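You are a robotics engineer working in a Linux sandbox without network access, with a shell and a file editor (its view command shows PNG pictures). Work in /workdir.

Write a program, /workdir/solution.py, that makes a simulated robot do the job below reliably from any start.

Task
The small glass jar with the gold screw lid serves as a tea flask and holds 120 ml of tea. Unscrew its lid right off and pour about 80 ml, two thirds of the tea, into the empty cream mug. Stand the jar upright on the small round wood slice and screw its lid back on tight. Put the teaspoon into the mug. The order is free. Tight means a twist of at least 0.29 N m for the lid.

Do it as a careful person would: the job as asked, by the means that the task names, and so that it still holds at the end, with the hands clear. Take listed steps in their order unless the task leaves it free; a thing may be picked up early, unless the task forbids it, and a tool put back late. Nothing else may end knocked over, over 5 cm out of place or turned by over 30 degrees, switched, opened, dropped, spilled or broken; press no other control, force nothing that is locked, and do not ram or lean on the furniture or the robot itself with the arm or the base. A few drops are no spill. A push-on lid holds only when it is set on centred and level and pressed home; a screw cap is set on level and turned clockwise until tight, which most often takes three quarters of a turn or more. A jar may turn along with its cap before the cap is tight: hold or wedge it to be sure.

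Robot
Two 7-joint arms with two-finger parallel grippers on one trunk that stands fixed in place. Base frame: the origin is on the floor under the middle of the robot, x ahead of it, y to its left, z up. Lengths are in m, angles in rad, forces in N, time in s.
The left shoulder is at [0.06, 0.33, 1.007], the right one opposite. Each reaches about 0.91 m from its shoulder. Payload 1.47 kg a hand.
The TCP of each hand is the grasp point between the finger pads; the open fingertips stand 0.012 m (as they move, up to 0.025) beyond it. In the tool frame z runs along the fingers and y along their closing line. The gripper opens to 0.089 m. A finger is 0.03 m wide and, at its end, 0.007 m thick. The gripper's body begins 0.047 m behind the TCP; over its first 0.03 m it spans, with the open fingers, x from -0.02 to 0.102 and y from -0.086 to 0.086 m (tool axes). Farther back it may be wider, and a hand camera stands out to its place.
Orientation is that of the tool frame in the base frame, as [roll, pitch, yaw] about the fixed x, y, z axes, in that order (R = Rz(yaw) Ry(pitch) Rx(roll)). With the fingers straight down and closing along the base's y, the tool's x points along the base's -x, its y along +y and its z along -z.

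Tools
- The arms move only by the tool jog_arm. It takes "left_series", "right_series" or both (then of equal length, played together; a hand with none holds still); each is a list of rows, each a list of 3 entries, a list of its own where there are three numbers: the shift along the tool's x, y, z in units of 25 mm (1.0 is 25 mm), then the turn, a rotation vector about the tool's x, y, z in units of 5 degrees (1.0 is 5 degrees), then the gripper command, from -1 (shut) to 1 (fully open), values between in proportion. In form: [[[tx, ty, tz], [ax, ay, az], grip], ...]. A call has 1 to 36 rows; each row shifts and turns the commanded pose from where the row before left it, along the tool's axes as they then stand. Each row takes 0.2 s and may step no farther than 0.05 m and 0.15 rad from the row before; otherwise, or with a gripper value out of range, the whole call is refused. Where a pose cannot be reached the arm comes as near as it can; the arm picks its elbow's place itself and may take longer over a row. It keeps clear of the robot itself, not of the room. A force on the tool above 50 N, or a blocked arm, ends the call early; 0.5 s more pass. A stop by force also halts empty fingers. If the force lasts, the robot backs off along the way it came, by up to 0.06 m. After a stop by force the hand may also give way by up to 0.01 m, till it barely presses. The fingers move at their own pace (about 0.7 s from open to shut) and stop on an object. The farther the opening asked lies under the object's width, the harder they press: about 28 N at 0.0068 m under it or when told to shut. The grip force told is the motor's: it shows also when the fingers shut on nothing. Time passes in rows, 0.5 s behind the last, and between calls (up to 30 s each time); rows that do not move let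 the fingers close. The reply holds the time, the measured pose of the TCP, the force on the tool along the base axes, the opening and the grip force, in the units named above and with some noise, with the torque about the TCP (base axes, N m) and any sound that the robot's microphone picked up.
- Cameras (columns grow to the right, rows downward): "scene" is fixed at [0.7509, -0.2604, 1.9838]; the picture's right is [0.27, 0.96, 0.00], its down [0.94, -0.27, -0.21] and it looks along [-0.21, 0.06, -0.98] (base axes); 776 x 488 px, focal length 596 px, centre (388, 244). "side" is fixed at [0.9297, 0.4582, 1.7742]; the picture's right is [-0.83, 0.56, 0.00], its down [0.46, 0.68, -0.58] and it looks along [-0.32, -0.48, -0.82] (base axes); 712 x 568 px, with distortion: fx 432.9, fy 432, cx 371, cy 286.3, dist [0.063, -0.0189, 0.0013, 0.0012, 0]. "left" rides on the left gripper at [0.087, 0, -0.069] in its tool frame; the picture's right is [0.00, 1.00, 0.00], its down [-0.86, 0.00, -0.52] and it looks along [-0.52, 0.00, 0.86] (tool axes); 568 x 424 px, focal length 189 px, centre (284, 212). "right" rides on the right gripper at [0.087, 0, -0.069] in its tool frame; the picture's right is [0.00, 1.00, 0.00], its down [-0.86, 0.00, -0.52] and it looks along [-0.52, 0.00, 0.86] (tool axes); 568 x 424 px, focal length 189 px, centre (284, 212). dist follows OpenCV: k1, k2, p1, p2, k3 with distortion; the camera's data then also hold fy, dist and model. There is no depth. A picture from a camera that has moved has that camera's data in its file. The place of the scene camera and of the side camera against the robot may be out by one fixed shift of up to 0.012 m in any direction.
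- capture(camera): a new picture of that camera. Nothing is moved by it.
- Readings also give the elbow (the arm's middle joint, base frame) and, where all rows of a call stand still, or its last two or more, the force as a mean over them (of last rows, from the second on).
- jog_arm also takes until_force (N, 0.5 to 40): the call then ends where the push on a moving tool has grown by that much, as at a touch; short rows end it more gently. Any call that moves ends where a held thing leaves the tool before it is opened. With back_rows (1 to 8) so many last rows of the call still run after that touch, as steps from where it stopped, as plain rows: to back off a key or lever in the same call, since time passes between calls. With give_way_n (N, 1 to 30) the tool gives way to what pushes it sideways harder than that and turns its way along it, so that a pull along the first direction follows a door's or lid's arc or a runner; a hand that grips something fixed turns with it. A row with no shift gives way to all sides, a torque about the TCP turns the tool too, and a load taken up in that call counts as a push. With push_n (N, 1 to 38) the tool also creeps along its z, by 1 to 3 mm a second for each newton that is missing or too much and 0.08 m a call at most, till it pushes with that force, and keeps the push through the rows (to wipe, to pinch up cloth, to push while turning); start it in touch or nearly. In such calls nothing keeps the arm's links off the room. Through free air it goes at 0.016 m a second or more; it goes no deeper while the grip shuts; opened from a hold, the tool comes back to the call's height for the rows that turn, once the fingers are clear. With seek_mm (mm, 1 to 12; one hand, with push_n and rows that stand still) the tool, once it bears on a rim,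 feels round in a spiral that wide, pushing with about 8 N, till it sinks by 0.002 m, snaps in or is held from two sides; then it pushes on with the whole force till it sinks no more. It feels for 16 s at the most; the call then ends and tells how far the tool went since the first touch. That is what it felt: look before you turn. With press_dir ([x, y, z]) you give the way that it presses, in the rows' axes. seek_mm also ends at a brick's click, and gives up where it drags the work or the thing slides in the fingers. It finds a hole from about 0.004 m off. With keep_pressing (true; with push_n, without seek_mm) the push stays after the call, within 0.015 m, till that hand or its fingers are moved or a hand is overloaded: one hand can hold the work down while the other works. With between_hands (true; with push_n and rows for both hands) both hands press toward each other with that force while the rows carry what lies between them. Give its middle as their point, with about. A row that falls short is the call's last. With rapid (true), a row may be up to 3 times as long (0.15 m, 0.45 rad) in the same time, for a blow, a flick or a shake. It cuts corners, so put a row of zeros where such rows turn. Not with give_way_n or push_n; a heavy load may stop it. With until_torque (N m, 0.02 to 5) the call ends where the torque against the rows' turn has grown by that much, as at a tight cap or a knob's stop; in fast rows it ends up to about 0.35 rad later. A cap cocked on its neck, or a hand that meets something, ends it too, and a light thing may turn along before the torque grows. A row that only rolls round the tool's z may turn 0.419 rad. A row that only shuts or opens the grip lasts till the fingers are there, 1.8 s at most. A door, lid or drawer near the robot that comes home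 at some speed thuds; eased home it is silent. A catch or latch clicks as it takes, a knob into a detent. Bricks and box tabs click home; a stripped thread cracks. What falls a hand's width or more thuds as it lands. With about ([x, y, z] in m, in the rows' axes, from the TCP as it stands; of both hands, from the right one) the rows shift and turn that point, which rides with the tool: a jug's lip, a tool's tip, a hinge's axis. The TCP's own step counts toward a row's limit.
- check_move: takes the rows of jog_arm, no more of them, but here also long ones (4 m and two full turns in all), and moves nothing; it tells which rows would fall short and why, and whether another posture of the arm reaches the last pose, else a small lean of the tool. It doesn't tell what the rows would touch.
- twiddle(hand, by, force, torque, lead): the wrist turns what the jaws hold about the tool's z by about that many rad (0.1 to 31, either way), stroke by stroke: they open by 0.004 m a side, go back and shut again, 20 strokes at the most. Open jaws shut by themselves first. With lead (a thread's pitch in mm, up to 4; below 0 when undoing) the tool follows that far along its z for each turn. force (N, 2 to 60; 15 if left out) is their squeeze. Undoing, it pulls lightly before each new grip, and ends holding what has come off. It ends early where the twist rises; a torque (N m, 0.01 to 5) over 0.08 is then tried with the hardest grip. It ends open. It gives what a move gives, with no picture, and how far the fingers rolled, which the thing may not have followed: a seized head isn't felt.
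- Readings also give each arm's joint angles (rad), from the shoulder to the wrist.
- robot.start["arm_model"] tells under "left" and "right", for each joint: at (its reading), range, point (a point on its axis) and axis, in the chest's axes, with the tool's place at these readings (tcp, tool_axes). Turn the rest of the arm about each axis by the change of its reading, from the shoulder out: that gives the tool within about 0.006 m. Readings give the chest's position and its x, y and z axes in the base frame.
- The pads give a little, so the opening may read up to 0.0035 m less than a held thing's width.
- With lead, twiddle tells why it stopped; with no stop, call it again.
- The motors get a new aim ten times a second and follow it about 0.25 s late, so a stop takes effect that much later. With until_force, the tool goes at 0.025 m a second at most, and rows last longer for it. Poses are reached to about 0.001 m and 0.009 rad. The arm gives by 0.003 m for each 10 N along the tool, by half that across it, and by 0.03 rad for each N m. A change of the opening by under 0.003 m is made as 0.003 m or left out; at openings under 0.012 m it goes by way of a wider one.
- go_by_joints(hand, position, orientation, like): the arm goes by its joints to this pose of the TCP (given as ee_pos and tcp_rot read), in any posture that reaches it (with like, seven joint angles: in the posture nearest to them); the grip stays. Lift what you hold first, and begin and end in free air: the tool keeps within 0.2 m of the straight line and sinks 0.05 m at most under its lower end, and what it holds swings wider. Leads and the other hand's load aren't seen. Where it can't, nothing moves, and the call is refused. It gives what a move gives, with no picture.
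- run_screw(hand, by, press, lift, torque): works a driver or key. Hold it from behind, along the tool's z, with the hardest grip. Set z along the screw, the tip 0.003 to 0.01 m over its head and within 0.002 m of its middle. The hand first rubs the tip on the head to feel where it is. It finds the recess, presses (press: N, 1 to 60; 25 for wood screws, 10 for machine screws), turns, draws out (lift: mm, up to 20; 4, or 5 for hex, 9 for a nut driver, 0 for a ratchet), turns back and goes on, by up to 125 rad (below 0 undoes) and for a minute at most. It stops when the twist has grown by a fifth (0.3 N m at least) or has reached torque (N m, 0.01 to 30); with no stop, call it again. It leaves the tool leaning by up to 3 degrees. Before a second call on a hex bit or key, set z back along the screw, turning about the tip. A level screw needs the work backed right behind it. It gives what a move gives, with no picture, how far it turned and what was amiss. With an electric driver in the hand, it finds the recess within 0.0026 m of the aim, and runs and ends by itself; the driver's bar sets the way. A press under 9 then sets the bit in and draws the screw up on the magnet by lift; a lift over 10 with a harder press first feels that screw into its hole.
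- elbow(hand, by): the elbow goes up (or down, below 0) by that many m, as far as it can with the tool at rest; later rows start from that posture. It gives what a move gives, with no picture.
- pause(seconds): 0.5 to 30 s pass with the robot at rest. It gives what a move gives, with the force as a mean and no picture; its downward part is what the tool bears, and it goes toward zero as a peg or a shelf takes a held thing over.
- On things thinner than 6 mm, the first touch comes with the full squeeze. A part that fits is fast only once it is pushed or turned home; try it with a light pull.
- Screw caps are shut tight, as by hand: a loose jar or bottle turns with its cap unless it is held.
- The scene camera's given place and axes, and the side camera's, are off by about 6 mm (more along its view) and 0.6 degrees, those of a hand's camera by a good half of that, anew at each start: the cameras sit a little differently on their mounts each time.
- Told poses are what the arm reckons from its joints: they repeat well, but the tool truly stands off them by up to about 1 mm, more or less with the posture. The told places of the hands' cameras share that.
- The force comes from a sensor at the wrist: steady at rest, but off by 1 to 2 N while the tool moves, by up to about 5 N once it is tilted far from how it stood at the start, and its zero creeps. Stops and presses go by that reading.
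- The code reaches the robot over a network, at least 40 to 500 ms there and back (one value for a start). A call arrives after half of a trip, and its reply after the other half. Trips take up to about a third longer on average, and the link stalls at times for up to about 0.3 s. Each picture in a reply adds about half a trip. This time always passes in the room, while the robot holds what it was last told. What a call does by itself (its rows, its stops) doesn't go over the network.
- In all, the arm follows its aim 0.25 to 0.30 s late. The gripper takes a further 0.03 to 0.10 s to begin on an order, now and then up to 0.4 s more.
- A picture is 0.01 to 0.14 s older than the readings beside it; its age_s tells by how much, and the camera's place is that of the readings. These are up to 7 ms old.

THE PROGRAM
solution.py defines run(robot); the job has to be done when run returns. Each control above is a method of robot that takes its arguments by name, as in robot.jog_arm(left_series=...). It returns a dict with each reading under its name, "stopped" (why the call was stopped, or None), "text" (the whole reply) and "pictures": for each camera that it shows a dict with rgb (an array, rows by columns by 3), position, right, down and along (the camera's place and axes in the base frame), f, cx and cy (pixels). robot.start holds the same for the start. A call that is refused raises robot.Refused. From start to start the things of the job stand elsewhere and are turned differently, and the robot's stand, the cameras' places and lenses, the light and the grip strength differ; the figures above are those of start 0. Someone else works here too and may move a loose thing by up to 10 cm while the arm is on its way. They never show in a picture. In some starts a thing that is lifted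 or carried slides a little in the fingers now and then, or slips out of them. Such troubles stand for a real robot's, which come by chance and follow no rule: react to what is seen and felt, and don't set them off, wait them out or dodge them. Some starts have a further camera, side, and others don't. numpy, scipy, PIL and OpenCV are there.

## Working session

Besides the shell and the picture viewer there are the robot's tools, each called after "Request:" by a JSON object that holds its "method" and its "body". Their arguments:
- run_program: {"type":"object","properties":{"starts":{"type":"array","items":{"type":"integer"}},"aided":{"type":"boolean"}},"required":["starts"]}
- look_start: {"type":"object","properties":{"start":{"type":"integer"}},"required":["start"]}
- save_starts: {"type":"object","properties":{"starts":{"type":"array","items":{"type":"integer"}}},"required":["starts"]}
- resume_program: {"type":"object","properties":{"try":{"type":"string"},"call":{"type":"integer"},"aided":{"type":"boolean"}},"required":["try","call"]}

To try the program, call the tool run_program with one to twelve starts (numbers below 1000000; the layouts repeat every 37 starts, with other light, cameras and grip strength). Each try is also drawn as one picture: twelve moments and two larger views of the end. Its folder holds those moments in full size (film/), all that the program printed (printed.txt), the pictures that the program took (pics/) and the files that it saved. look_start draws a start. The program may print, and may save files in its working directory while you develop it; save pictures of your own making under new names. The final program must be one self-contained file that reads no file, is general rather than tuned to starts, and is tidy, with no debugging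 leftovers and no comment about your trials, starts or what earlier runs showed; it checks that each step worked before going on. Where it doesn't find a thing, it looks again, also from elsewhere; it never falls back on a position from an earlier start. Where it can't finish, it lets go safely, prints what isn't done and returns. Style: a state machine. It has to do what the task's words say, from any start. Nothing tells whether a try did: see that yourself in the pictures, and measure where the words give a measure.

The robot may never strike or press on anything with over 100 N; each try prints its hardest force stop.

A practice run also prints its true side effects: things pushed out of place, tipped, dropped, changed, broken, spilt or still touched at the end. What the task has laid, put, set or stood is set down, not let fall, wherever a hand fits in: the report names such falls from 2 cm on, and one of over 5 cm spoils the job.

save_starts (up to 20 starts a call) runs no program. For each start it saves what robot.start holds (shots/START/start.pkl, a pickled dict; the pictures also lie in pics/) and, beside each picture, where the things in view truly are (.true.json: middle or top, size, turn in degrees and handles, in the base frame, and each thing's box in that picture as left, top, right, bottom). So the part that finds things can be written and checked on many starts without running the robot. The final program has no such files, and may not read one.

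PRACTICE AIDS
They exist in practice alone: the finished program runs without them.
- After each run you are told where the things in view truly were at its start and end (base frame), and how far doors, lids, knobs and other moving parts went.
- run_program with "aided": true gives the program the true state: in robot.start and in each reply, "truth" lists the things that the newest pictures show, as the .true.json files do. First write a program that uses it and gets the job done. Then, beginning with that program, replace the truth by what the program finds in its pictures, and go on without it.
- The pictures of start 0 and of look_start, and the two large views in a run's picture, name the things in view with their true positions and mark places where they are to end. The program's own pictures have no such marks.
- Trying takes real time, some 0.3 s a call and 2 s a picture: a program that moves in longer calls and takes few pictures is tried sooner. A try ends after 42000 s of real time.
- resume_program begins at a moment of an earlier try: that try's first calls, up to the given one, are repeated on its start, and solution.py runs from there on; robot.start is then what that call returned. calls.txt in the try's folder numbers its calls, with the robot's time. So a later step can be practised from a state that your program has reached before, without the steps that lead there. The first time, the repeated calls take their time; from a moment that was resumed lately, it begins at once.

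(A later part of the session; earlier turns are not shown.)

```bash
cd /workdir; ls runs/011_start0 runs/011_start0/pics | head -100; cut -c1-230 runs/011_start0/log.txt
```

```text
runs/011_start0:
calls.txt
film
film.png
log.txt
pics
printed.txt
shots.pkl
solution.py

runs/011_start0/pics:
000_left.json
000_left.png
000_right.json
000_right.png
000_scene.json
000_scene.png
000_side.json
000_side.png
002_left.json
002_left.png
004_left.json
004_left.png
007_right.json
007_right.png
009_right.json
009_right.png
012_left.json
012_left.png
014_left.json
014_left.png
016_right.json
016_right.png
019_right.json
019_right.png
021_right.json
021_right.png
025_left.json
025_left.png
029_right.json
029_right.png
032_right.json
032_right.png
043_left.json
043_left.png
051_left.json
051_left.png
059_left.json
059_left.png
062_left.json
062_left.png
064_left.json
064_left.png
067_left.json
067_left.png
069_left.json
069_left.png
073_left.json
073_left.png
076_left.json
076_left.png
079_left.json
079_left.png
082_left.json
082_left.png
094_left.json
094_left.png
105_left.json
105_left.png
110_left.json
110_left.png
115_right.json
115_right.png
123_right.json
123_right.png
127_left.json
127_left.png
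130_left.json
130_left.png
137_left.json
137_left.png
139_left.json
139_left.png
142_left.json
142_left.png
147_left.json
147_left.png
1 [1] 0.9 calibrate jog l 1  [0.3714, 0.122, 1.1123] [-3.14, -0.002, -3.141] F [0.3, -0.1, -0.1] T [0.01, 0.04, 0.0] w 0.0888 0.0 q [0.71, -0.34, -0.09, 1.96, -0.03, 1.52, -2.52] 
2 LOOK calibrate left button jar [0.797, -0.242, 0.794] t0 y166.0 teaspoon [0.774, 0.35, 0.757] t0 y73.0
3 [5] 4.2 calibrate go_ l 0  [0.5604, 0.4203, 0.9996] [3.14, -0.611, 0.0] F [-0.6, 0.1, 0.2] T [0.09, -0.08, -0.02] w 0.0888 0.0 q [-0.15, -0.22, -0.04, 2.43, 0.3, 0.35, -0.44] 
4 LOOK calibrate left button jar [0.797, -0.242, 0.794] t0 y166.0 teaspoon [0.774, 0.35, 0.757] t0 y73.0
5 [6] 5.4 calibrate jog r 1  [0.3321, -0.6234, 1.1375] [-3.141, 0.0, 3.14] F [0.1, 0.1, -0.1] T [-0.02, 0.01, 0.0] w 0.0888 0.1 q [-0.7, -0.24, -0.1, 1.8, -0.02, 1.58, 2.34] 
6 LOOK calibrate right button jar [0.797, -0.242, 0.794] t0 y166.0 teaspoon [0.774, 0.35, 0.757] t0 y73.0
7 [11] 9.6 calibrate go_ r 0  [0.5599, -0.4197, 1.0001] [3.141, -0.609, 0.0] F [0.6, -0.6, 0.1] T [0.05, 0.12, 0.03] w 0.0888 0.1 q [-0.17, -0.22, -0.02, 2.43, 0.3, 0.35, -0.44] 
8 LOOK calibrate right button jar [0.797, -0.242, 0.794] t0 y166.0 lid [0.797, -0.242, 0.834] t0 y166.0 teaspoon [0.774, 0.35, 0.757] t0 y73.0
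9 [14] 12.1 survey go_ l 0  [0.56, 0.1495, 1.0] [-3.141, -0.614, 0.0] F [-0.4, 0.1, -0.2] T [0.08, -0.08, -0.03] w 0.0888 0.0 q [0.35, -0.13, 0.03, 2.31, -0.52, 0.43, 0.8] 
10 LOOK survey left button jar [0.797, -0.242, 0.794] t0 y166.0 lid [0.797, -0.242, 0.834] t0 y166.0 teaspoon [0.774, 0.35, 0.757] t0 y73.0
11 [17] 14.5 survey go_ l 0  [0.5604, 0.4203, 1.0001] [3.14, -0.611, -0.002] F [-0.5, 0.2, 0.1] T [0.07, -0.07, -0.03] w 0.0888 0.0 q [-0.18, -0.22, -0.01, 2.43, 0.32, 0.35, -0.46] 
12 LOOK survey left button jar [0.797, -0.242, 0.794] t0 y166.0 lid [0.797, -0.242, 0.834] t0 y166.0 teaspoon [0.774, 0.35, 0.757] t0 y73.0
13 [20] 17.0 survey go_ r 0  [0.5599, -0.1498, 0.9999] [3.141, -0.611, -0.002] F [0.5, -0.8, 0.0] T [0.07, 0.09, 0.06] w 0.0888 0.0 q [0.36, -0.13, 0.02, 2.31, -0.52, 0.44, 0.8] 
14 LOOK survey right button jar [0.797, -0.242, 0.794] t0 y166.0 lid [0.797, -0.242, 0.834] t0 y166.0 teaspoon [0.774, 0.35, 0.757] t0 y73.0
15 [22] 19.4 survey go_ r 0  [0.5599, -0.4205, 0.9998] [3.14, -0.614, 0.0] F [0.7, -0.5, 0.0] T [0.04, 0.13, 0.02] w 0.0888 0.2 q [-0.19, -0.22, 0.0, 2.44, 0.32, 0.34, -0.45] 
16 LOOK survey right button jar [0.797, -0.242, 0.794] t0 y166.0 lid [0.797, -0.242, 0.834] t0 y166.0 teaspoon [0.774, 0.35, 0.757] t0 y73.0
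   SIGHT survey mug fit 0.85 [0.744, 0.043] err [-3.0, -2.1]
   SIGHT survey jar fit 0.65 [0.793, -0.244] err [-3.6, -2.0]
17 [25] 21.7 survey go_ r 0  [0.7192, -0.2518, 0.9592] [-3.141, -0.526, 0.115] F [-0.1, 0.0, -0.4] T [-0.01, 0.01, -0.01] w 0.0888 0.1 q [0.12, 0.34, -0.0, 1.83, 0.0, 0.44, 0.0] 
18 LOOK survey right button jar [0.797, -0.242, 0.794] t0 y166.0 lid [0.797, -0.242, 0.834] t0 y166.0 teaspoon [0.774, 0.35, 0.757] t0 y73.0
19 [30] 23.4 survey go_ r 0  [0.5592, -0.421, 0.9995] [-3.14, -0.613, -0.002] F [0.6, -0.9, 0.2] T [0.06, 0.15, 0.03] w 0.0888 0.0 q [-0.19, -0.22, 0.0, 2.43, 0.32, 0.34, -0.46] 
   SIGHT survey jar fit 0.84 [0.795, -0.243] err [-2.3, -1.3]
   SIGHT survey slice fit 0.89 [0.757, -0.127] err [-3.4, -1.7]
   SIGHT survey spoon fit 0.90 [0.773, 0.348] err [-1.0, -2.0] -2
20 [37] 28.0 survey go_ l 0  [0.6741, 0.0704, 0.9592] [-3.138, -0.524, -0.403] F [-0.3, 0.9, 0.0] T [-0.03, -0.05, -0.07] w 0.0888 0.1 q [0.38, 0.35, 0.02, 1.82, -0.02, 0.45, 0.01] 
21 LOOK survey left button jar [0.797, -0.242, 0.794] t0 y166.0 lid [0.797, -0.242, 0.834] t0 y166.0 teaspoon [0.774, 0.35, 0.757] t0 y73.0
22 [39] 29.7 survey go_ l 0  [0.5595, 0.4215, 1.0003] [3.136, -0.616, 0.003] F [0.1, 0.5, -0.3] T [0.05, -0.03, -0.03] w 0.0888 0.1 q [-0.19, -0.22, 0.0, 2.43, 0.34, 0.35, -0.47] 
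   SIGHT survey mug fit 0.78 [0.745, 0.043] err [-1.7, -1.4]
23 [45] 34.1 take_jar go_ r 0  [0.7913, -0.2427, 0.9898] [-3.14, -0.26, 0.119] F [0.5, 0.0, -0.3] T [0.0, 0.07, 0.0] w 0.0888 0.1 q [0.13, 0.83, -0.02, 0.85, 0.02, 1.21, -0.01] 
24 LOOK take_jar right button jar [0.797, -0.242, 0.794] t0 y166.0 lid [0.797, -0.242, 0.834] t0 y166.0 teaspoon [0.774, 0.35, 0.757] t0 y73.0
   SIGHT take_jar jar fit 0.83 [0.799, -0.244] err [2.4, -2.0]
25 [47] 36.0 take_jar jog r 5  [0.7967, -0.2454, 0.8759] [-3.14, -0.264, 0.119] F [-0.1, 0.2, 0.5] T [-0.04, 0.01, -0.01] w 0.0888 0.0 q [0.12, 0.87, -0.01, 1.09, 0.02, 0.91, -0.01] 
26 LOOK take_jar right button jar [0.797, -0.242, 0.794] t0 y166.0 lid [0.797, -0.242, 0.834] t0 y166.0 teaspoon [0.774, 0.35, 0.757] t0 y73.0
   SIGHT take_jar jar fit 0.65 [0.795, -0.243] err [-2.3, -0.7]
27 [49] 37.3 take_jar jog r 1  [0.7963, -0.2455, 0.8749] [-3.14, -0.262, 0.119] F [0.2, -0.2, -0.1] T [0.01, 0.03, 0.0] w 0.0759 0.0 q [0.12, 0.87, -0.01, 1.1, 0.02, 0.91, -0.01] 
28 [51] 39.1 take_jar jog r 6 {'until_force': 6} [0.7917, -0.2429, 0.8502] [-3.14, -0.262, 0.119] F [0.2, -0.3, 0.2] T [0.03, 0.05, 0.01] w 0.0759 0.0 q [0.13, 0.88, -0.01, 1.16, 0.02, 0.84, -0.01] 
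29 [54] 40.9 take_jar jog r 1  [0.7917, -0.2429, 0.8503] [-3.14, -0.262, 0.112] F [0.2, -0.3, 0.1] T [0.03, 0.05, 0.02] w 0.0571 27.6 q [0.13, 0.88, -0.02, 1.16, 0.02, 0.84, -0.0] 
30 [60] 43.6 take_jar jog r 10  [0.7916, -0.2432, 0.9904] [3.14, -0.262, 0.12] F [0.6, -0.3, -2.7] T [0.03, 0.11, 0.0] w 0.0571 27.6 q [0.13, 0.82, -0.02, 0.85, 0.01, 1.2, -0.01] 
31 [65] 45.8 hand_over jog r 7  [0.678, -0.1817, 1.0294] [-3.14, -0.26, 0.916] F [0.0, -0.1, -2.8] T [-0.01, 0.02, -0.01] w 0.0571 28.0 q [0.02, 0.4, 0.21, 1.4, 0.1, 1.14, -0.75] 
32 [67] 46.7 hand_over jog r 1  [0.6779, -0.1825, 1.0301] [-3.141, -0.262, 0.914] F [0.2, -0.1, -2.7] T [-0.01, 0.05, 0.01] w 0.0571 28.2 q [0.02, 0.4, 0.21, 1.41, 0.1, 1.14, -0.75] 
33 [73] 49.4 hand_over go_ l 0  [0.5875, -0.1029, 0.9758] [-3.131, -1.183, -0.698] F [-0.4, 0.4, -0.2] T [0.13, -0.07, -0.02] w 0.0888 0.1 q [0.67, 0.46, 0.02, 2.12, 0.01, -0.62, -0.02] 
34 [78] 51.2 hand_over jog l 5  [0.6256, -0.1364, 0.9562] [0.042, -1.466, 2.412] F [-1.0, 0.3, 0.0] T [0.21, 0.02, 0.05] w 0.0888 0.0 q [0.67, 0.98, 0.03, 1.7, -0.0, -1.21, -0.02] 
35 LOOK hand_over left button jar [0.682, -0.178, 0.974] t0 y-148.0 lid [0.682, -0.178, 1.014] t0 y-148.0 teaspoon [0.774, 0.35, 0.757] t0 y73.0
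36 [83] 53.1 hand_over jog l 5  [0.6801, -0.1795, 0.9558] [0.042, -1.466, 2.41] F [-0.8, 0.6, -0.5] T [0.17, -0.05, 0.01] w 0.0888 0.1 q [0.67, 1.17, 0.03, 1.3, -0.01, -1.0, -0.02] 
37 [85] 54.3 hand_over jog l 1  [0.6806, -0.1786, 0.9556] [0.03, -1.459, 2.426] F [-0.3, 3.1, -0.5] T [0.09, -0.07, -0.02] w 0.066 27.9 q [0.67, 1.18, 0.03, 1.29, -0.01, -1.01, -0.02] 
38 [88] 55.6 hand_over jog r 1  [0.6783, -0.1822, 1.0301] [3.136, -0.26, 0.918] F [-0.2, 0.0, -0.2] T [0.01, -0.01, -0.01] w 0.0888 0.1 q [0.02, 0.4, 0.2, 1.4, 0.09, 1.14, -0.75] 
39 [89] 56.4 unscrew jog r 1  [0.6783, -0.1823, 1.0299] [3.138, -0.26, 0.918] F [-0.1, 0.0, -0.2] T [0.01, 0.0, 0.0] w 0.0888 0.1 q [0.02, 0.4, 0.2, 1.4, 0.09, 1.14, -0.75] 
40 [100] 62.7 unscrew jog r 28  [0.6806, -0.179, 1.0489] [-3.137, 0.002, -2.466] F [0.0, 0.0, -0.2] T [0.0, 0.01, 0.0] w 0.0888 0.1 q [0.41, 0.69, -0.34, 0.86, 0.21, 1.62, 2.62] 
41 LOOK unscrew left button jar [0.682, -0.18, 0.974] t0 y-148.0 lid [0.682, -0.18, 1.014] t0 y-148.0 teaspoon [0.774, 0.35, 0.757] t0 y73.0
42 [104] 64.1 unscrew jog r 3  [0.6801, -0.18, 1.028] [3.138, -0.004, -2.466] F [-0.3, 0.2, 0.1] T [-0.04, -0.04, 0.01] w 0.0888 0.0 q [0.42, 0.66, -0.34, 0.96, 0.21, 1.55, 2.61] 
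43 [105] 65.0 unscrew jog r 1  [0.6813, -0.1793, 1.0283] [3.14, -0.002, -2.466] F [-0.1, 0.2, -0.3] T [-0.04, -0.02, 0.0] w 0.0888 0.2 q [0.42, 0.67, -0.34, 0.95, 0.21, 1.56, 2.61] 
44 [109] 66.8 unscrew jog r 1  [0.6813, -0.18, 1.0289] [-3.138, 0.005, -2.468] F [1.8, -1.7, 0.3] T [-0.04, -0.08, 0.03] w 0.0571 28.1 q [0.42, 0.66, -0.34, 0.97, 0.21, 1.54, 2.61] 
45 [129] 74.9 unscrew jog r 36  [0.6811, -0.18, 1.0315] [-3.14, 0.0, 2.529] F [3.2, -2.9, 1.5] T [-0.07, 0.0, -0.02] w 0.0571 27.8 q [0.01, 0.68, 0.43, 0.94, -0.27, 1.57, -2.17] 
46 [131] 76.1 unscrew jog r 3  [0.6808, -0.1799, 1.0317] [-3.14, 0.002, 2.944] F [2.7, -2.5, 0.5] T [-0.04, -0.09, 0.01] w 0.0571 28.1 q [-0.02, 0.69, 0.5, 0.94, -0.31, 1.57, -2.57] 
47 [136] 78.4 unscrew jog r 8 {'until_force': 8} [0.6799, -0.1792, 1.0607] [3.14, -0.004, 2.943] F [0.1, 0.0, -0.3] T [-0.02, 0.01, -0.01] w 0.0578 27.9 q [0.03, 0.74, 0.48, 0.76, -0.32, 1.7, -2.58] 
48 LOOK unscrew left button jar [0.682, -0.181, 0.974] t0 y-148.0 lid [0.679, -0.178, 1.046] t0 y162.0 teaspoon [0.774, 0.35, 0.757] t0 y73.0
49 [143] 81.3 unscrew jog r 10  [0.68, -0.418, 1.0607] [3.14, -0.005, 2.943] F [-0.1, 0.4, -0.4] T [-0.06, -0.02, 0.01] w 0.0568 26.9 q [-0.37, 0.65, 0.44, 0.9, -0.26, 1.64, -2.97] 
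50 LOOK unscrew left button jar [0.682, -0.181, 0.975] t0 y-148.0 lid [0.679, -0.418, 1.05] t0 y165.0 teaspoon [0.774, 0.35, 0.757] t0 y73.0
51 [149] 84.1 pour jog l 6  [0.6882, -0.1874, 0.9548] [3.142, -1.237, -0.691] F [-0.6, 0.8, -0.2] T [0.12, -0.07, -0.04] w 0.066 27.5 q [0.68, 0.88, 0.02, 1.48, 0.01, -0.46, -0.03] 
52 LOOK pour left button jar [0.696, -0.193, 0.971] t25 y-146.0 lid [0.679, -0.418, 1.05] t0 y165.0 teaspoon [0.774, 0.35, 0.757] t0 y73.0
53 [201] 89.1 pour jog l 20  [0.6031, 0.1025, 0.8952] [3.136, -0.943, -0.387] F [-0.4, 0.5, -0.5] T [0.1, -0.11, -0.04] w 0.0653 25.2 q [0.46, 0.33, -0.07, 2.43, -0.03, -0.56, 0.04] 
54 LOOK pour left button jar [0.615, 0.097, 0.906] t39 y-124.0 lid [0.679, -0.418, 1.05] t0 y165.0 teaspoon [0.774, 0.35, 0.757] t0 y73.0
   SIGHT pour mug fit 0.82 [0.745, 0.045] err [-2.4, -0.1]
55 [208] 91.6 pour jog l 8  [0.6861, 0.0688, 0.8971] [-3.138, -0.977, -0.398] F [-0.4, 0.6, -0.3] T [0.1, -0.08, -0.06] w 0.0653 26.0 q [0.43, 0.54, -0.05, 2.09, -0.04, -0.46, 0.05] 
56 LOOK pour left button jar [0.698, 0.064, 0.909] t37 y-125.0 lid [0.679, -0.418, 1.05] t0 y165.0 teaspoon [0.774, 0.35, 0.757] t0 y73.0
57 [228] 95.1 pour jog l 13  [0.6836, 0.0694, 0.8933] [-3.138, -0.876, -0.399] F [-0.6, 0.5, -0.1] T [0.1, -0.09, -0.05] w 0.0653 26.6 q [0.42, 0.5, -0.04, 2.07, -0.06, -0.3, 0.06] 
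58 [253] 96.8 pour jog l 5  [0.6024, 0.1046, 0.8962] [3.141, -0.941, -0.402] F [0.0, 0.6, -0.2] T [0.09, -0.03, -0.07] w 0.0653 26.0 q [0.43, 0.32, -0.05, 2.44, -0.05, -0.56, 0.04] 
59 LOOK pour left button jar [0.615, 0.099, 0.907] t39 y-125.0 lid [0.679, -0.418, 1.05] t0 y165.0 teaspoon [0.774, 0.35, 0.757] t0 y73.0
60 [312] 102.4 pour jog l 20  [0.6898, -0.1862, 0.9537] [-3.133, -1.236, -0.696] F [-0.5, 0.4, -0.3] T [0.17, -0.07, 0.02] w 0.0653 26.1 q [0.68, 0.89, 0.02, 1.48, 0.01, -0.46, -0.03] 
61 LOOK pour left button jar [0.697, -0.192, 0.968] t22 y-144.0 lid [0.679, -0.418, 1.05] t0 y165.0 teaspoon [0.774, 0.35, 0.757] t0 y73.0
62 [319] 105.2 set_lid_on jog l 6  [0.679, -0.1809, 0.9554] [0.035, -1.466, 2.419] F [-0.6, 0.4, 0.0] T [0.22, 0.0, 0.01] w 0.0653 25.5 q [0.67, 1.17, 0.04, 1.3, -0.01, -1.0, -0.03] 
63 [321] 106.1 set_lid_on jog l 1  [0.6804, -0.18, 0.9558] [0.035, -1.466, 2.419] F [-0.7, 0.5, -0.4] T [0.2, -0.03, 0.02] w 0.0653 26.2 q [0.67, 1.17, 0.04, 1.29, -0.01, -1.0, -0.02] 
64 LOOK set_lid_on left button jar [0.682, -0.182, 0.973] t3 y-145.0 lid [0.679, -0.418, 1.05] t0 y165.0 teaspoon [0.774, 0.35, 0.757] t0 y73.0
65 [328] 108.9 set_lid_on jog r 10  [0.6821, -0.1811, 1.0617] [-3.141, -0.002, 2.941] F [-0.3, 0.0, 0.1] T [-0.03, -0.06, 0.0] w 0.0568 25.5 q [0.04, 0.75, 0.47, 0.73, -0.32, 1.71, -2.59] 
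66 LOOK set_lid_on left button jar [0.682, -0.182, 0.973] t3 y-145.0 lid [0.682, -0.18, 1.053] t0 y168.0 teaspoon [0.774, 0.35, 0.757] t0 y73.0
67 [331] 110.1 set_lid_on jog r 1  [0.6818, -0.182, 1.0493] [3.14, -0.012, 2.951] F [-0.1, -0.1, -0.5] T [0.0, 0.0, 0.0] w 0.0568 26.3 q [0.02, 0.74, 0.48, 0.8, -0.31, 1.67, -2.6] 
68 [339] 113.6 set_lid_on jog r 13 {'until_force': 5} [0.6817, -0.1807, 1.0276] [3.14, -0.012, 2.943] F [-0.2, 0.4, 0.5] T [-0.02, 0.02, 0.0] w 0.0568 25.5 q [-0.02, 0.7, 0.48, 0.92, -0.3, 1.58, -2.58] STOP stopped in row 13 (righ
69 [361] 121.6 tighten jog r 36 {'push_n': 5, 'until_torque': 0.5} [0.6821, -0.1821, 1.0186] [3.14, -0.005, 0.429] F [-2.1, -0.7, 5.1] T [-0.2, -0.32, 0.06] w 0.0568 26.3 q [0.19, 0.63, 0.08, 1.02, -0.05, 1.49, -0.17] 
70 [381] 129.4 tighten jog r 36 {'push_n': 5, 'until_torque': 0.5} [0.6826, -0.1814, 1.0173] [-3.136, 0.007, -2.084] F [-0.9, 0.4, 5.3] T [-0.22, -0.3, 0.07] w 0.0568 26.0 q [0.41, 0.64, -0.31, 1.02, 0.19, 1.49, 2.23] 
71 [386] 131.3 tighten jog r 5 {'push_n': 5, 'until_torque': 0.5} [0.6834, -0.182, 1.0174] [3.142, 0.005, -2.434] F [-0.3, 0.7, 4.9] T [-0.16, -0.23, 0.07] w 0.0568 25.9 q [0.44, 0.66, -0.37, 1.0, 0.22, 1.51, 2.56] 
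72 [391] 133.7 tighten jog r 1  [0.6836, -0.182, 1.0187] [-3.138, 0.006, -2.435] F [-0.1, 0.3, -0.5] T [-0.04, -0.02, 0.0] w 0.0888 0.0 q [0.44, 0.66, -0.37, 1.0, 0.22, 1.51, 2.57] 
73 [404] 141.5 tighten jog r 36  [0.6823, -0.1807, 1.0322] [-3.134, -0.01, 2.386] F [-0.5, 0.5, -0.1] T [-0.07, -0.07, 0.01] w 0.0888 0.1 q [0.04, 0.7, 0.39, 0.89, -0.24, 1.6, -2.05] 
74 [407] 143.1 tighten jog r 4  [0.6825, -0.1813, 1.0311] [-3.14, -0.019, 2.938] F [-0.4, 0.1, -0.3] T [-0.02, -0.05, 0.0] w 0.0888 0.0 q [0.0, 0.72, 0.47, 0.87, -0.3, 1.62, -2.58] 
75 LOOK tighten left button jar [0.683, -0.182, 0.97] t0 y-144.0 lid [0.683, -0.182, 1.01] t0 y-140.0 teaspoon [0.774, 0.35, 0.757] t0 y73.0
76 [409] 144.4 tighten jog r 2  [0.6829, -0.1824, 1.0184] [3.138, 0.0, 2.936] F [-0.2, -0.1, 0.0] T [0.0, -0.04, 0.0] w 0.0888 0.0 q [-0.03, 0.68, 0.48, 0.99, -0.29, 1.52, -2.57] 
77 [411] 145.2 tighten jog r 1  [0.6838, -0.1811, 1.0169] [-3.138, 0.0, 2.944] F [0.0, -0.1, -0.4] T [0.0, -0.01, 0.0] w 0.0888 0.0 q [-0.02, 0.69, 0.47, 0.98, -0.3, 1.53, -2.58] 
78 [414] 147.1 tighten jog r 1  [0.6837, -0.1821, 1.0172] [-3.136, 0.0, 2.942] F [-0.8, -0.7, 0.6] T [-0.04, -0.03, 0.01] w 0.0568 27.7 q [-0.02, 0.69, 0.47, 0.98, -0.3, 1.54, -2.58] 
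79 [420] 149.7 tighten jog r 36 {'push_n': 5, 'until_torque': 0.5} [0.6829, -0.1825, 1.0165] [-3.137, 0.004, 2.555] F [-0.2, -0.2, 1.8] T [-0.03, -0.01, -0.31] w 0.0568 27.9 q [0.01, 0.67, 0.41, 1.0, -0.26, 1.52, -2.2] STOP stoppe
80 [423] 151.0 take_back jog r 1  [0.683, -0.1822, 1.0157] [-3.138, 0.004, 2.564] F [-0.4, 0.2, 0.0] T [-0.03, -0.05, 0.0] w 0.0888 0.1 q [0.0, 0.67, 0.41, 1.0, -0.26, 1.52, -2.21] 
81 [425] 152.1 take_back jog r 1  [0.6831, -0.1823, 1.0405] [-3.138, 0.004, 2.564] F [-0.1, -0.2, 0.0] T [0.02, -0.01, -0.01] w 0.0888 0.2 q [0.03, 0.7, 0.41, 0.88, -0.26, 1.61, -2.22] 
82 [426] 153.1 take_back jog l 1  [0.6803, -0.1794, 0.956] [0.021, -1.47, 2.431] F [-0.8, 0.4, -0.5] T [0.17, -0.04, 0.03] w 0.0653 26.1 q [0.67, 1.17, 0.04, 1.3, -0.02, -1.0, -0.02] 
83 [436] 158.5 take_back jog r 24  [0.6779, -0.1816, 1.0502] [-3.138, -0.258, 0.918] F [0.0, 0.1, -0.3] T [-0.01, 0.0, 0.0] w 0.0884 0.0 q [0.02, 0.41, 0.21, 1.34, 0.1, 1.21, -0.74] 
84 LOOK take_back left button jar [0.682, -0.182, 0.973] t1 y-144.0 lid [0.683, -0.182, 1.013] t1 y-162.0 teaspoon [0.774, 0.35, 0.757] t0 y73.0
85 [438] 160.0 take_back jog r 3  [0.6789, -0.1819, 1.03] [3.136, -0.262, 0.916] F [0.0, -0.1, 0.0] T [0.0, 0.02, 0.0] w 0.0888 0.0 q [0.02, 0.4, 0.2, 1.41, 0.1, 1.14, -0.75] 
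86 [441] 161.8 take_back jog r 1  [0.6803, -0.1835, 1.0305] [3.133, -0.267, 0.915] F [1.6, -2.2, 0.7] T [-0.15, 0.0, 0.05] w 0.0578 27.6 q [0.02, 0.4, 0.2, 1.41, 0.1, 1.13, -0.75] 
87 [443] 162.8 take_back jog l 1  [0.6805, -0.1798, 0.957] [-0.007, -1.466, 2.457] F [-0.5, 0.5, -0.2] T [0.2, -0.02, 0.0] w 0.0888 0.0 q [0.67, 1.17, 0.04, 1.3, -0.02, -1.0, -0.02] 
88 [446] 164.2 take_back jog l 3  [0.6255, -0.1354, 0.9565] [-0.012, -1.468, 2.461] F [-0.6, 0.7, -0.3] T [0.19, -0.03, -0.02] w 0.0888 0.0 q [0.66, 0.98, 0.04, 1.7, -0.02, -1.21, -0.03] 
89 LOOK take_back left button jar [0.68, -0.179, 0.971] t1 y-144.0 lid [0.681, -0.179, 1.011] t1 y-162.0 teaspoon [0.774, 0.35, 0.757] t0 y73.0
90 [450] 166.1 take_back jog l 5  [0.5867, -0.1038, 0.976] [-3.14, -1.194, -0.687] F [-0.3, 0.5, 0.2] T [0.16, 0.0, -0.04] w 0.0888 0.0 q [0.66, 0.46, 0.04, 2.12, 0.03, -0.64, -0.04] 
91 [456] 168.8 take_back go_ l 0  [0.5612, 0.4196, 1.0006] [-3.14, -0.611, -0.002] F [-0.1, 0.0, -0.1] T [0.08, -0.03, -0.01] w 0.0888 0.1 q [-0.18, -0.22, 0.0, 2.43, 0.32, 0.35, -0.45] 
92 [461] 171.5 stand_jar jog r 6  [0.658, -0.1556, 0.991] [-3.142, -0.262, 0.288] F [-0.1, -0.1, 0.2] T [0.0, 0.02, 0.0] w 0.0578 27.9 q [0.2, 0.31, 0.1, 1.66, -0.04, 0.92, 0.02] 
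93 LOOK stand_jar right button jar [0.66, -0.154, 0.933] t1 y180.0 lid [0.66, -0.154, 0.973] t1 y162.0 teaspoon [0.774, 0.35, 0.757] t0 y73.0
   SIGHT stand_jar slice fit 0.87 [0.755, -0.128] err [-4.8, -3.0]
94 [465] 173.3 stand_jar jog r 4  [0.7523, -0.1289, 0.9895] [3.138, -0.263, 0.281] F [-0.2, -0.1, -0.2] T [0.02, -0.02, 0.0] w 0.0578 27.9 q [0.24, 0.72, 0.09, 1.03, -0.07, 1.13, 0.03] 
95 [468] 175.2 stand_jar jog r 5  [0.7516, -0.1285, 0.8783] [-3.142, -0.258, 0.281] F [-0.2, -0.1, -0.3] T [0.0, -0.01, 0.0] w 0.0578 27.7 q [0.23, 0.78, 0.08, 1.26, -0.08, 0.85, 0.04] 
96 [474] 178.6 stand_jar jog r 17 {'until_force': 4} [0.7518, -0.1287, 0.8609] [-3.142, -0.26, 0.281] F [0.0, -0.1, 0.0] T [0.01, -0.05, 0.01] w 0.0578 27.5 q [0.23, 0.79, 0.08, 1.28, -0.08, 0.81, 0.04] STOP stopped in row 14 (rig
97 [476] 180.4 stand_jar jog r 1  [0.7512, -0.1291, 0.8598] [3.14, -0.26, 0.281] F [0.1, -0.3, -0.1] T [0.03, 0.04, 0.01] w 0.0756 0.1 q [0.23, 0.79, 0.08, 1.28, -0.08, 0.81, 0.04] 
98 [478] 182.4 stand_jar jog r 6  [0.7521, -0.1288, 0.9981] [3.14, -0.265, 0.29] F [0.0, 0.1, 0.1] T [-0.04, 0.03, -0.02] w 0.0756 0.1 q [0.23, 0.72, 0.09, 1.01, -0.07, 1.15, 0.02] 
99 [479] 183.5 stand_jar jog r 1  [0.7522, -0.1289, 0.9981] [3.14, -0.265, 0.29] F [0.1, -0.1, 0.0] T [0.0, 0.03, 0.0] w 0.0888 0.0 q [0.23, 0.72, 0.09, 1.01, -0.07, 1.15, 0.02] 
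100 LOOK stand_jar right button jar [0.753, -0.126, 0.802] t0 y179.0 lid [0.753, -0.126, 0.842] t0 y161.0 teaspoon [0.774, 0.35, 0.757] t0 y73.0
   SIGHT stand_jar jar fit 0.75 [0.754, -0.129] err [0.9, -3.3]
101 [482] 186.2 stand_jar go_ r 0  [0.5597, -0.4207, 1.0] [3.141, -0.613, 0.0] F [0.9, -0.3, 0.3] T [0.01, 0.16, 0.01] w 0.0888 0.1 q [-0.17, -0.22, -0.02, 2.43, 0.31, 0.35, -0.45] 
102 [485] 188.7 take_spoon go_ l 0  [0.732, 0.3273, 0.9405] [3.141, -0.002, -1.909] F [0.0, -0.1, 0.2] T [0.0, 0.01, 0.01] w 0.0888 0.1 q [-0.02, 0.79, 0.04, 0.97, -0.02, 1.38, -1.89] 
103 LOOK take_spoon left button jar [0.753, -0.126, 0.802] t0 y179.0 teaspoon [0.774, 0.35, 0.757] t0 y73.0
   SIGHT take_spoon spoon fit 0.90 [0.773, 0.349] err [-1.0, -1.0] -1
104 [489] 192.4 take_spoon jog l 7  [0.7654, 0.3298, 0.7943] [3.141, -0.002, -1.892] F [-0.4, 0.5, 0.0] T [-0.08, -0.05, 0.02] w 0.0215 0.0 q [-0.02, 1.08, 0.04, 0.88, -0.04, 1.18, -1.88] 
105 [491] 194.0 take_spoon jog l 1  [0.7665, 0.3292, 0.7938] [3.142, 0.001, -1.88] F [-0.3, 0.4, -0.2] T [-0.06, -0.02, 0.0] w 0.0215 0.1 q [-0.02, 1.09, 0.04, 0.86, -0.04, 1.19, -1.86] 
106 LOOK take_spoon left button jar [0.753, -0.126, 0.802] t0 y179.0 teaspoon [0.774, 0.35, 0.757] t0 y73.0
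107 [494] 197.8 take_spoon jog l 17 {'until_force': 3} [0.7666, 0.3288, 0.7752] [3.142, 0.001, -1.88] F [0.3, 0.7, 0.8] T [-0.11, 0.0, 0.02] w 0.0215 0.5 q [-0.02, 1.11, 0.04, 0.88, -0.04, 1.15, -1.86] STOP stopped in row 15 (left
108 [496] 199.5 take_spoon jog l 1  [0.7667, 0.3298, 0.7765] [3.142, 0.001, -1.88] F [-0.1, 0.6, 0.4] T [-0.08, 0.0, 0.01] w 0.0215 0.1 q [-0.02, 1.11, 0.04, 0.87, -0.04, 1.16, -1.86] 
109 [497] 200.8 take_spoon jog l 1  [0.7667, 0.3297, 0.7764] [3.141, 0.002, -1.887] F [-0.4, 0.8, 0.1] T [-0.11, -0.04, 0.02] w 0.0079 27.8 q [-0.02, 1.11, 0.04, 0.87, -0.04, 1.16, -1.87] 
110 [502] 204.0 take_spoon jog l 13  [0.7312, 0.3285, 0.9403] [-3.142, 0.002, -1.888] F [-0.2, 0.8, -0.4] T [-0.12, -0.01, 0.01] w 0.0079 27.8 q [-0.03, 0.78, 0.06, 0.98, -0.04, 1.38, -1.87] 
111 [507] 206.9 put_spoon_in go_ l 0  [0.6755, 0.0739, 0.9601] [-3.14, -0.523, -0.402] F [-0.5, 0.7, -0.4] T [-0.03, -0.1, -0.05] w 0.0079 28.1 q [0.42, 0.35, -0.03, 1.81, 0.03, 0.45, -0.03] 
112 LOOK put_spoon_in left button jar [0.753, -0.126, 0.802] t0 y179.0 lid [0.753, -0.126, 0.842] t0 y161.0 teaspoon [0.67, 0.076, 0.93] t38 y157.0
   SIGHT put_spoon_in mug fit 0.62 [0.745, 0.043] err [-2.4, -1.4]
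113 [511] 209.1 put_spoon_in go_ l 0  [0.7558, 0.0388, 0.9865] [-3.133, -1.203, -0.405] F [-0.9, 0.4, -0.3] T [0.16, -0.07, -0.01] w 0.0079 27.7 q [0.38, 0.63, 0.03, 1.8, 0.03, -0.49, -0.04] 
114 LOOK put_spoon_in left button jar [0.753, -0.126, 0.802] t0 y179.0 lid [0.753, -0.126, 0.842] t0 y161.0 teaspoon [0.769, 0.033, 0.959] t77 y156.0
115 [521] 215.2 put_spoon_in jog l 26 {'until_force': 3} [0.7426, 0.0435, 0.8617] [3.128, -1.203, -0.384] F [-0.4, 0.7, -0.7] T [0.13, -0.09, -0.08] w 0.0079 28.4 q [0.39, 0.89, 0.0, 1.79, 0.0, -0.74, 0.0] 
116 LOOK put_spoon_in left button jar [0.753, -0.126, 0.802] t0 y179.0 lid [0.753, -0.126, 0.842] t0 y161.0 teaspoon [0.755, 0.038, 0.835] t77 y158.0
117 [523] 216.4 put_spoon_in jog l 1  [0.7426, 0.0435, 0.8616] [3.128, -1.203, -0.384] F [-0.2, 0.6, -0.3] T [0.14, -0.05, -0.08] w 0.0175 0.1 q [0.39, 0.89, 0.0, 1.79, 0.0, -0.74, 0.0] 
118 [527] 220.5 put_spoon_in jog l 17  [0.7214, 0.0527, 1.0012] [3.128, -1.203, -0.384] F [-0.6, 0.7, -0.8] T [0.08, -0.15, -0.06] w 0.0175 0.0 q [0.39, 0.5, 0.01, 1.97, 0.0, -0.53, -0.0] 
119 [529] 222.2 put_spoon_in jog l 1  [0.7216, 0.0532, 1.0015] [-3.135, -1.208, -0.403] F [-0.6, 0.8, 0.0] T [0.14, -0.03, -0.08] w 0.0884 0.1 q [0.39, 0.5, 0.01, 1.97, 0.0, -0.54, -0.01] 
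120 [531] 224.2 put_spoon_in go_ l 0  [0.6755, 0.0727, 0.9601] [-3.14, -0.524, -0.4] F [-0.4, 0.4, -0.1] T [0.02, -0.06, -0.03] w 0.0884 0.1 q [0.4, 0.35, 0.0, 1.81, 0.0, 0.45, -0.0] 
121 LOOK put_spoon_in left button jar [0.753, -0.126, 0.802] t0 y179.0 lid [0.753, -0.126, 0.842] t0 y161.0 teaspoon [0.767, 0.033, 0.822] t70 y159.0
122 [534] 226.7 put_spoon_in go_ l 0  [0.5605, 0.4199, 1.0004] [-3.138, -0.611, -0.002] F [-0.2, 0.3, 0.1] T [0.06, -0.04, -0.04] w 0.0884 0.0 q [-0.19, -0.22, 0.0, 2.43, 0.31, 0.35, -0.45] 
```

```bash
cd /workdir; cat dev/data.py dev/vis.py dev/x1.py; cat mont.py; nproc
```

```text
import pickle,glob,numpy as np,sys,cv2
sys.path.insert(0,'/workdir/dev')
from vis import row,col,save
np.set_printoptions(precision=3,suppress=True,linewidth=200)
for f in sorted(glob.glob('/workdir/src/*.py')): exec(compile(open(f).read(),f,'exec'))
def true_place(T,n):
    t=T[{'jar':'button jar','slice':'birch slice','mug':'mug','spoon':'teaspoon','dish':'bead dish'}[n]]; p=np.array(t['centre'])
    if n=='mug': p=p-0.019*toward(t['yaw'])
    return at_height(p,DESK)
def load9(s):
    sh=pickle.load(open(f'/workdir/runs/009_start{s}/shots.pkl','rb'))[:8]
    err={h:M0+mount_error([View(c,Pose(*pose),0.089,M0) for tag,k,c,pose,T in sh[:2] if k==h]) for h in HANDS}
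    return [(tag,View(c,Pose(*pose),0.089 if i<7 else 0.022,err[h]),T,c) for i,(tag,h,c,pose,T) in enumerate(sh)]
S9=(0,3,8,10,11,12,16,22,26,31)
M0=np.array([0.0866,0,-0.07])
import time,copy
def blank(vs,p,r):
    o=[]
    for v in vs:
        w=copy.copy(v); w.clear=v.clear.copy(); cv2.fillConvexPoly(w.clear,cv2.convexHull(v.pixels(p+r*toward(np.arange(0,360,20))).astype(np.int32)),0); o.append(w)
    return o
import json,numpy as np,cv2
from PIL import Image
def load(f):
    f=f.replace('.png','').replace('.json','')
    d={k:(np.array(v) if isinstance(v,list) else v) for k,v in json.load(open(f+'.json')).items()}
    d['rgb']=np.array(Image.open(f+'.png').convert('RGB')); return d
def proj(c,P):
    d=np.asarray(P)-c['position']; z=d@c['along']; x=d@c['right']/z; y=d@c['down']/z
    if 'dist' in c:
        k1,k2,p1,p2,k3=c['dist']; r=x*x+y*y; f=1+k1*r+k2*r*r+k3*r**3
        x,y=x*f+2*p1*x*y+p2*(r+2*x*x),y*f+p1*(r+2*y*y)+2*p2*x*y
    return np.stack([c['cx']+c['f']*x,c['cy']+c.get('fy',c['f'])*y],-1)-0.5
def plane(c,o,u,v,ur,vr,res=0.0004,grid=0.01):
    U,V=np.meshgrid(np.arange(ur[0],ur[1],res),np.arange(vr[1],vr[0],-res))
    P=np.array(o)+U[...,None]*np.array(u)+V[...,None]*np.array(v); m=proj(c,P).astype(np.float32)
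    im=cv2.remap(c['rgb'],m[...,0],m[...,1],cv2.INTER_CUBIC)
    if grid:
        ov=im.copy()
        for a in np.arange(np.ceil(ur[0]/grid),ur[1]/grid):
            x=int(round((a*grid-ur[0])/res)); cv2.line(ov,(x,0),(x,im.shape[0]),(0,255,255) if a%5 else (0,255,0),1)
            if a%2==0: cv2.putText(im,str(int(a*grid*1000)),(x+1,10),0,0.35,(0,0,255))
        for a in np.arange(np.ceil(vr[0]/grid),vr[1]/grid):
            y=int(round((vr[1]-a*grid)/res)); cv2.line(ov,(0,y),(im.shape[1],y),(0,255,255) if a%5 else (0,255,0),1)
            if a%2==0: cv2.putText(im,str(int(a*grid*1000)),(0,y-1),0,0.35,(0,0,255))
        im=cv2.addWeighted(im,0.75,ov,0.25,0)
    return im
def row(ims):
    h=max(i.shape[0] for i in ims); return np.hstack([np.pad(i,((0,h-i.shape[0]),(0,4),(0,0))) for i in ims])
def col(ims):
    w=max(i.shape[1] for i in ims); return np.vstack([np.pad(i,((0,4),(0,w-i.shape[1]),(0,0))) for i in ims])
def save(im,f='/tmp/m.png'): Image.fromarray(im).save(f)
def _hook(job):
    def go():
        j=at_height(_TR['button jar']['centre'],DESK); arm=job.nearest_arm(j)
        for a in job.arms: job.go_to_lookout(a)
        def plan(j):
            for lean in range(0,50,4):
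                g=lid_grip(j,arm.heading_to(j),lean)
                if arm.posture(g.moved(UP*0.1),g) is not None: return g,lean
        def rel(tag):
            arm.look(); t=_TR['button jar']; print('REL',tag,_r(arm.pose.inverse().points(t['centre'])*1000,0),t['tilt'],_r((t['centre']-j)*1000,0))
        g,lean=plan(j); arm.travel(g.moved(UP*0.1),g); arm.move(g.moved(UP*0.025)); arm.look(); k=at_height(_TR['button jar']['centre'],DESK)
        if gap(j,k)>0.003:
            print('REL moved',k-j); j=k; g,lean=plan(j); arm.move(g.moved(UP*0.025))
        arm.move(g); arm.grip(0); rel('lean %d'%lean)
        try:
            arm.move(g.moved(UP*0.1),step=0.015); rel('up')
            for i in range(2):
                arm.move(g.moved(UP*0.13+0.05*toward(arm.heading_to(j)-100)),g.moved(UP*0.1),step=0.01); rel('carry')
            arm.move(g)
        except Trouble as e:
            print('REL',e); rel('fell'); job.robot.pause(seconds=2); rel('later')
        arm.grip(0.089); arm.move(g.moved(UP*0.1))
    job.run=go
import sys
from PIL import Image,ImageDraw
out=sys.argv[1];cols=int(sys.argv[2]);sc=float(sys.argv[3]);fs=sys.argv[4:]
ims=[Image.open(f).convert('RGB') for f in fs]
w=int(ims[0].width*sc);h=int(ims[0].height*sc)
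W=Image.new('RGB',(w*cols,h*((len(ims)+cols-1)//cols)))
for i,(im,f) in enumerate(zip(ims,fs)):
    im=im.resize((w,h),Image.BICUBIC); ImageDraw.Draw(im).text((3,3),f[-38:],fill=(0,255,0)); W.paste(im,((i%cols)*w,(i//cols)*h))
W.save(out)
2
```

```bash
cd /workdir; P=runs/011_start0/pics; python3 mont.py /tmp/m.png 3 1 $P/043_left.png $P/051_left.png $P/059_left.png $P/062_left.png $P/064_left.png $P/067_left.png $P/069_left.png $P/079_left.png $P/082_left.png
```

```text
(no output)
```

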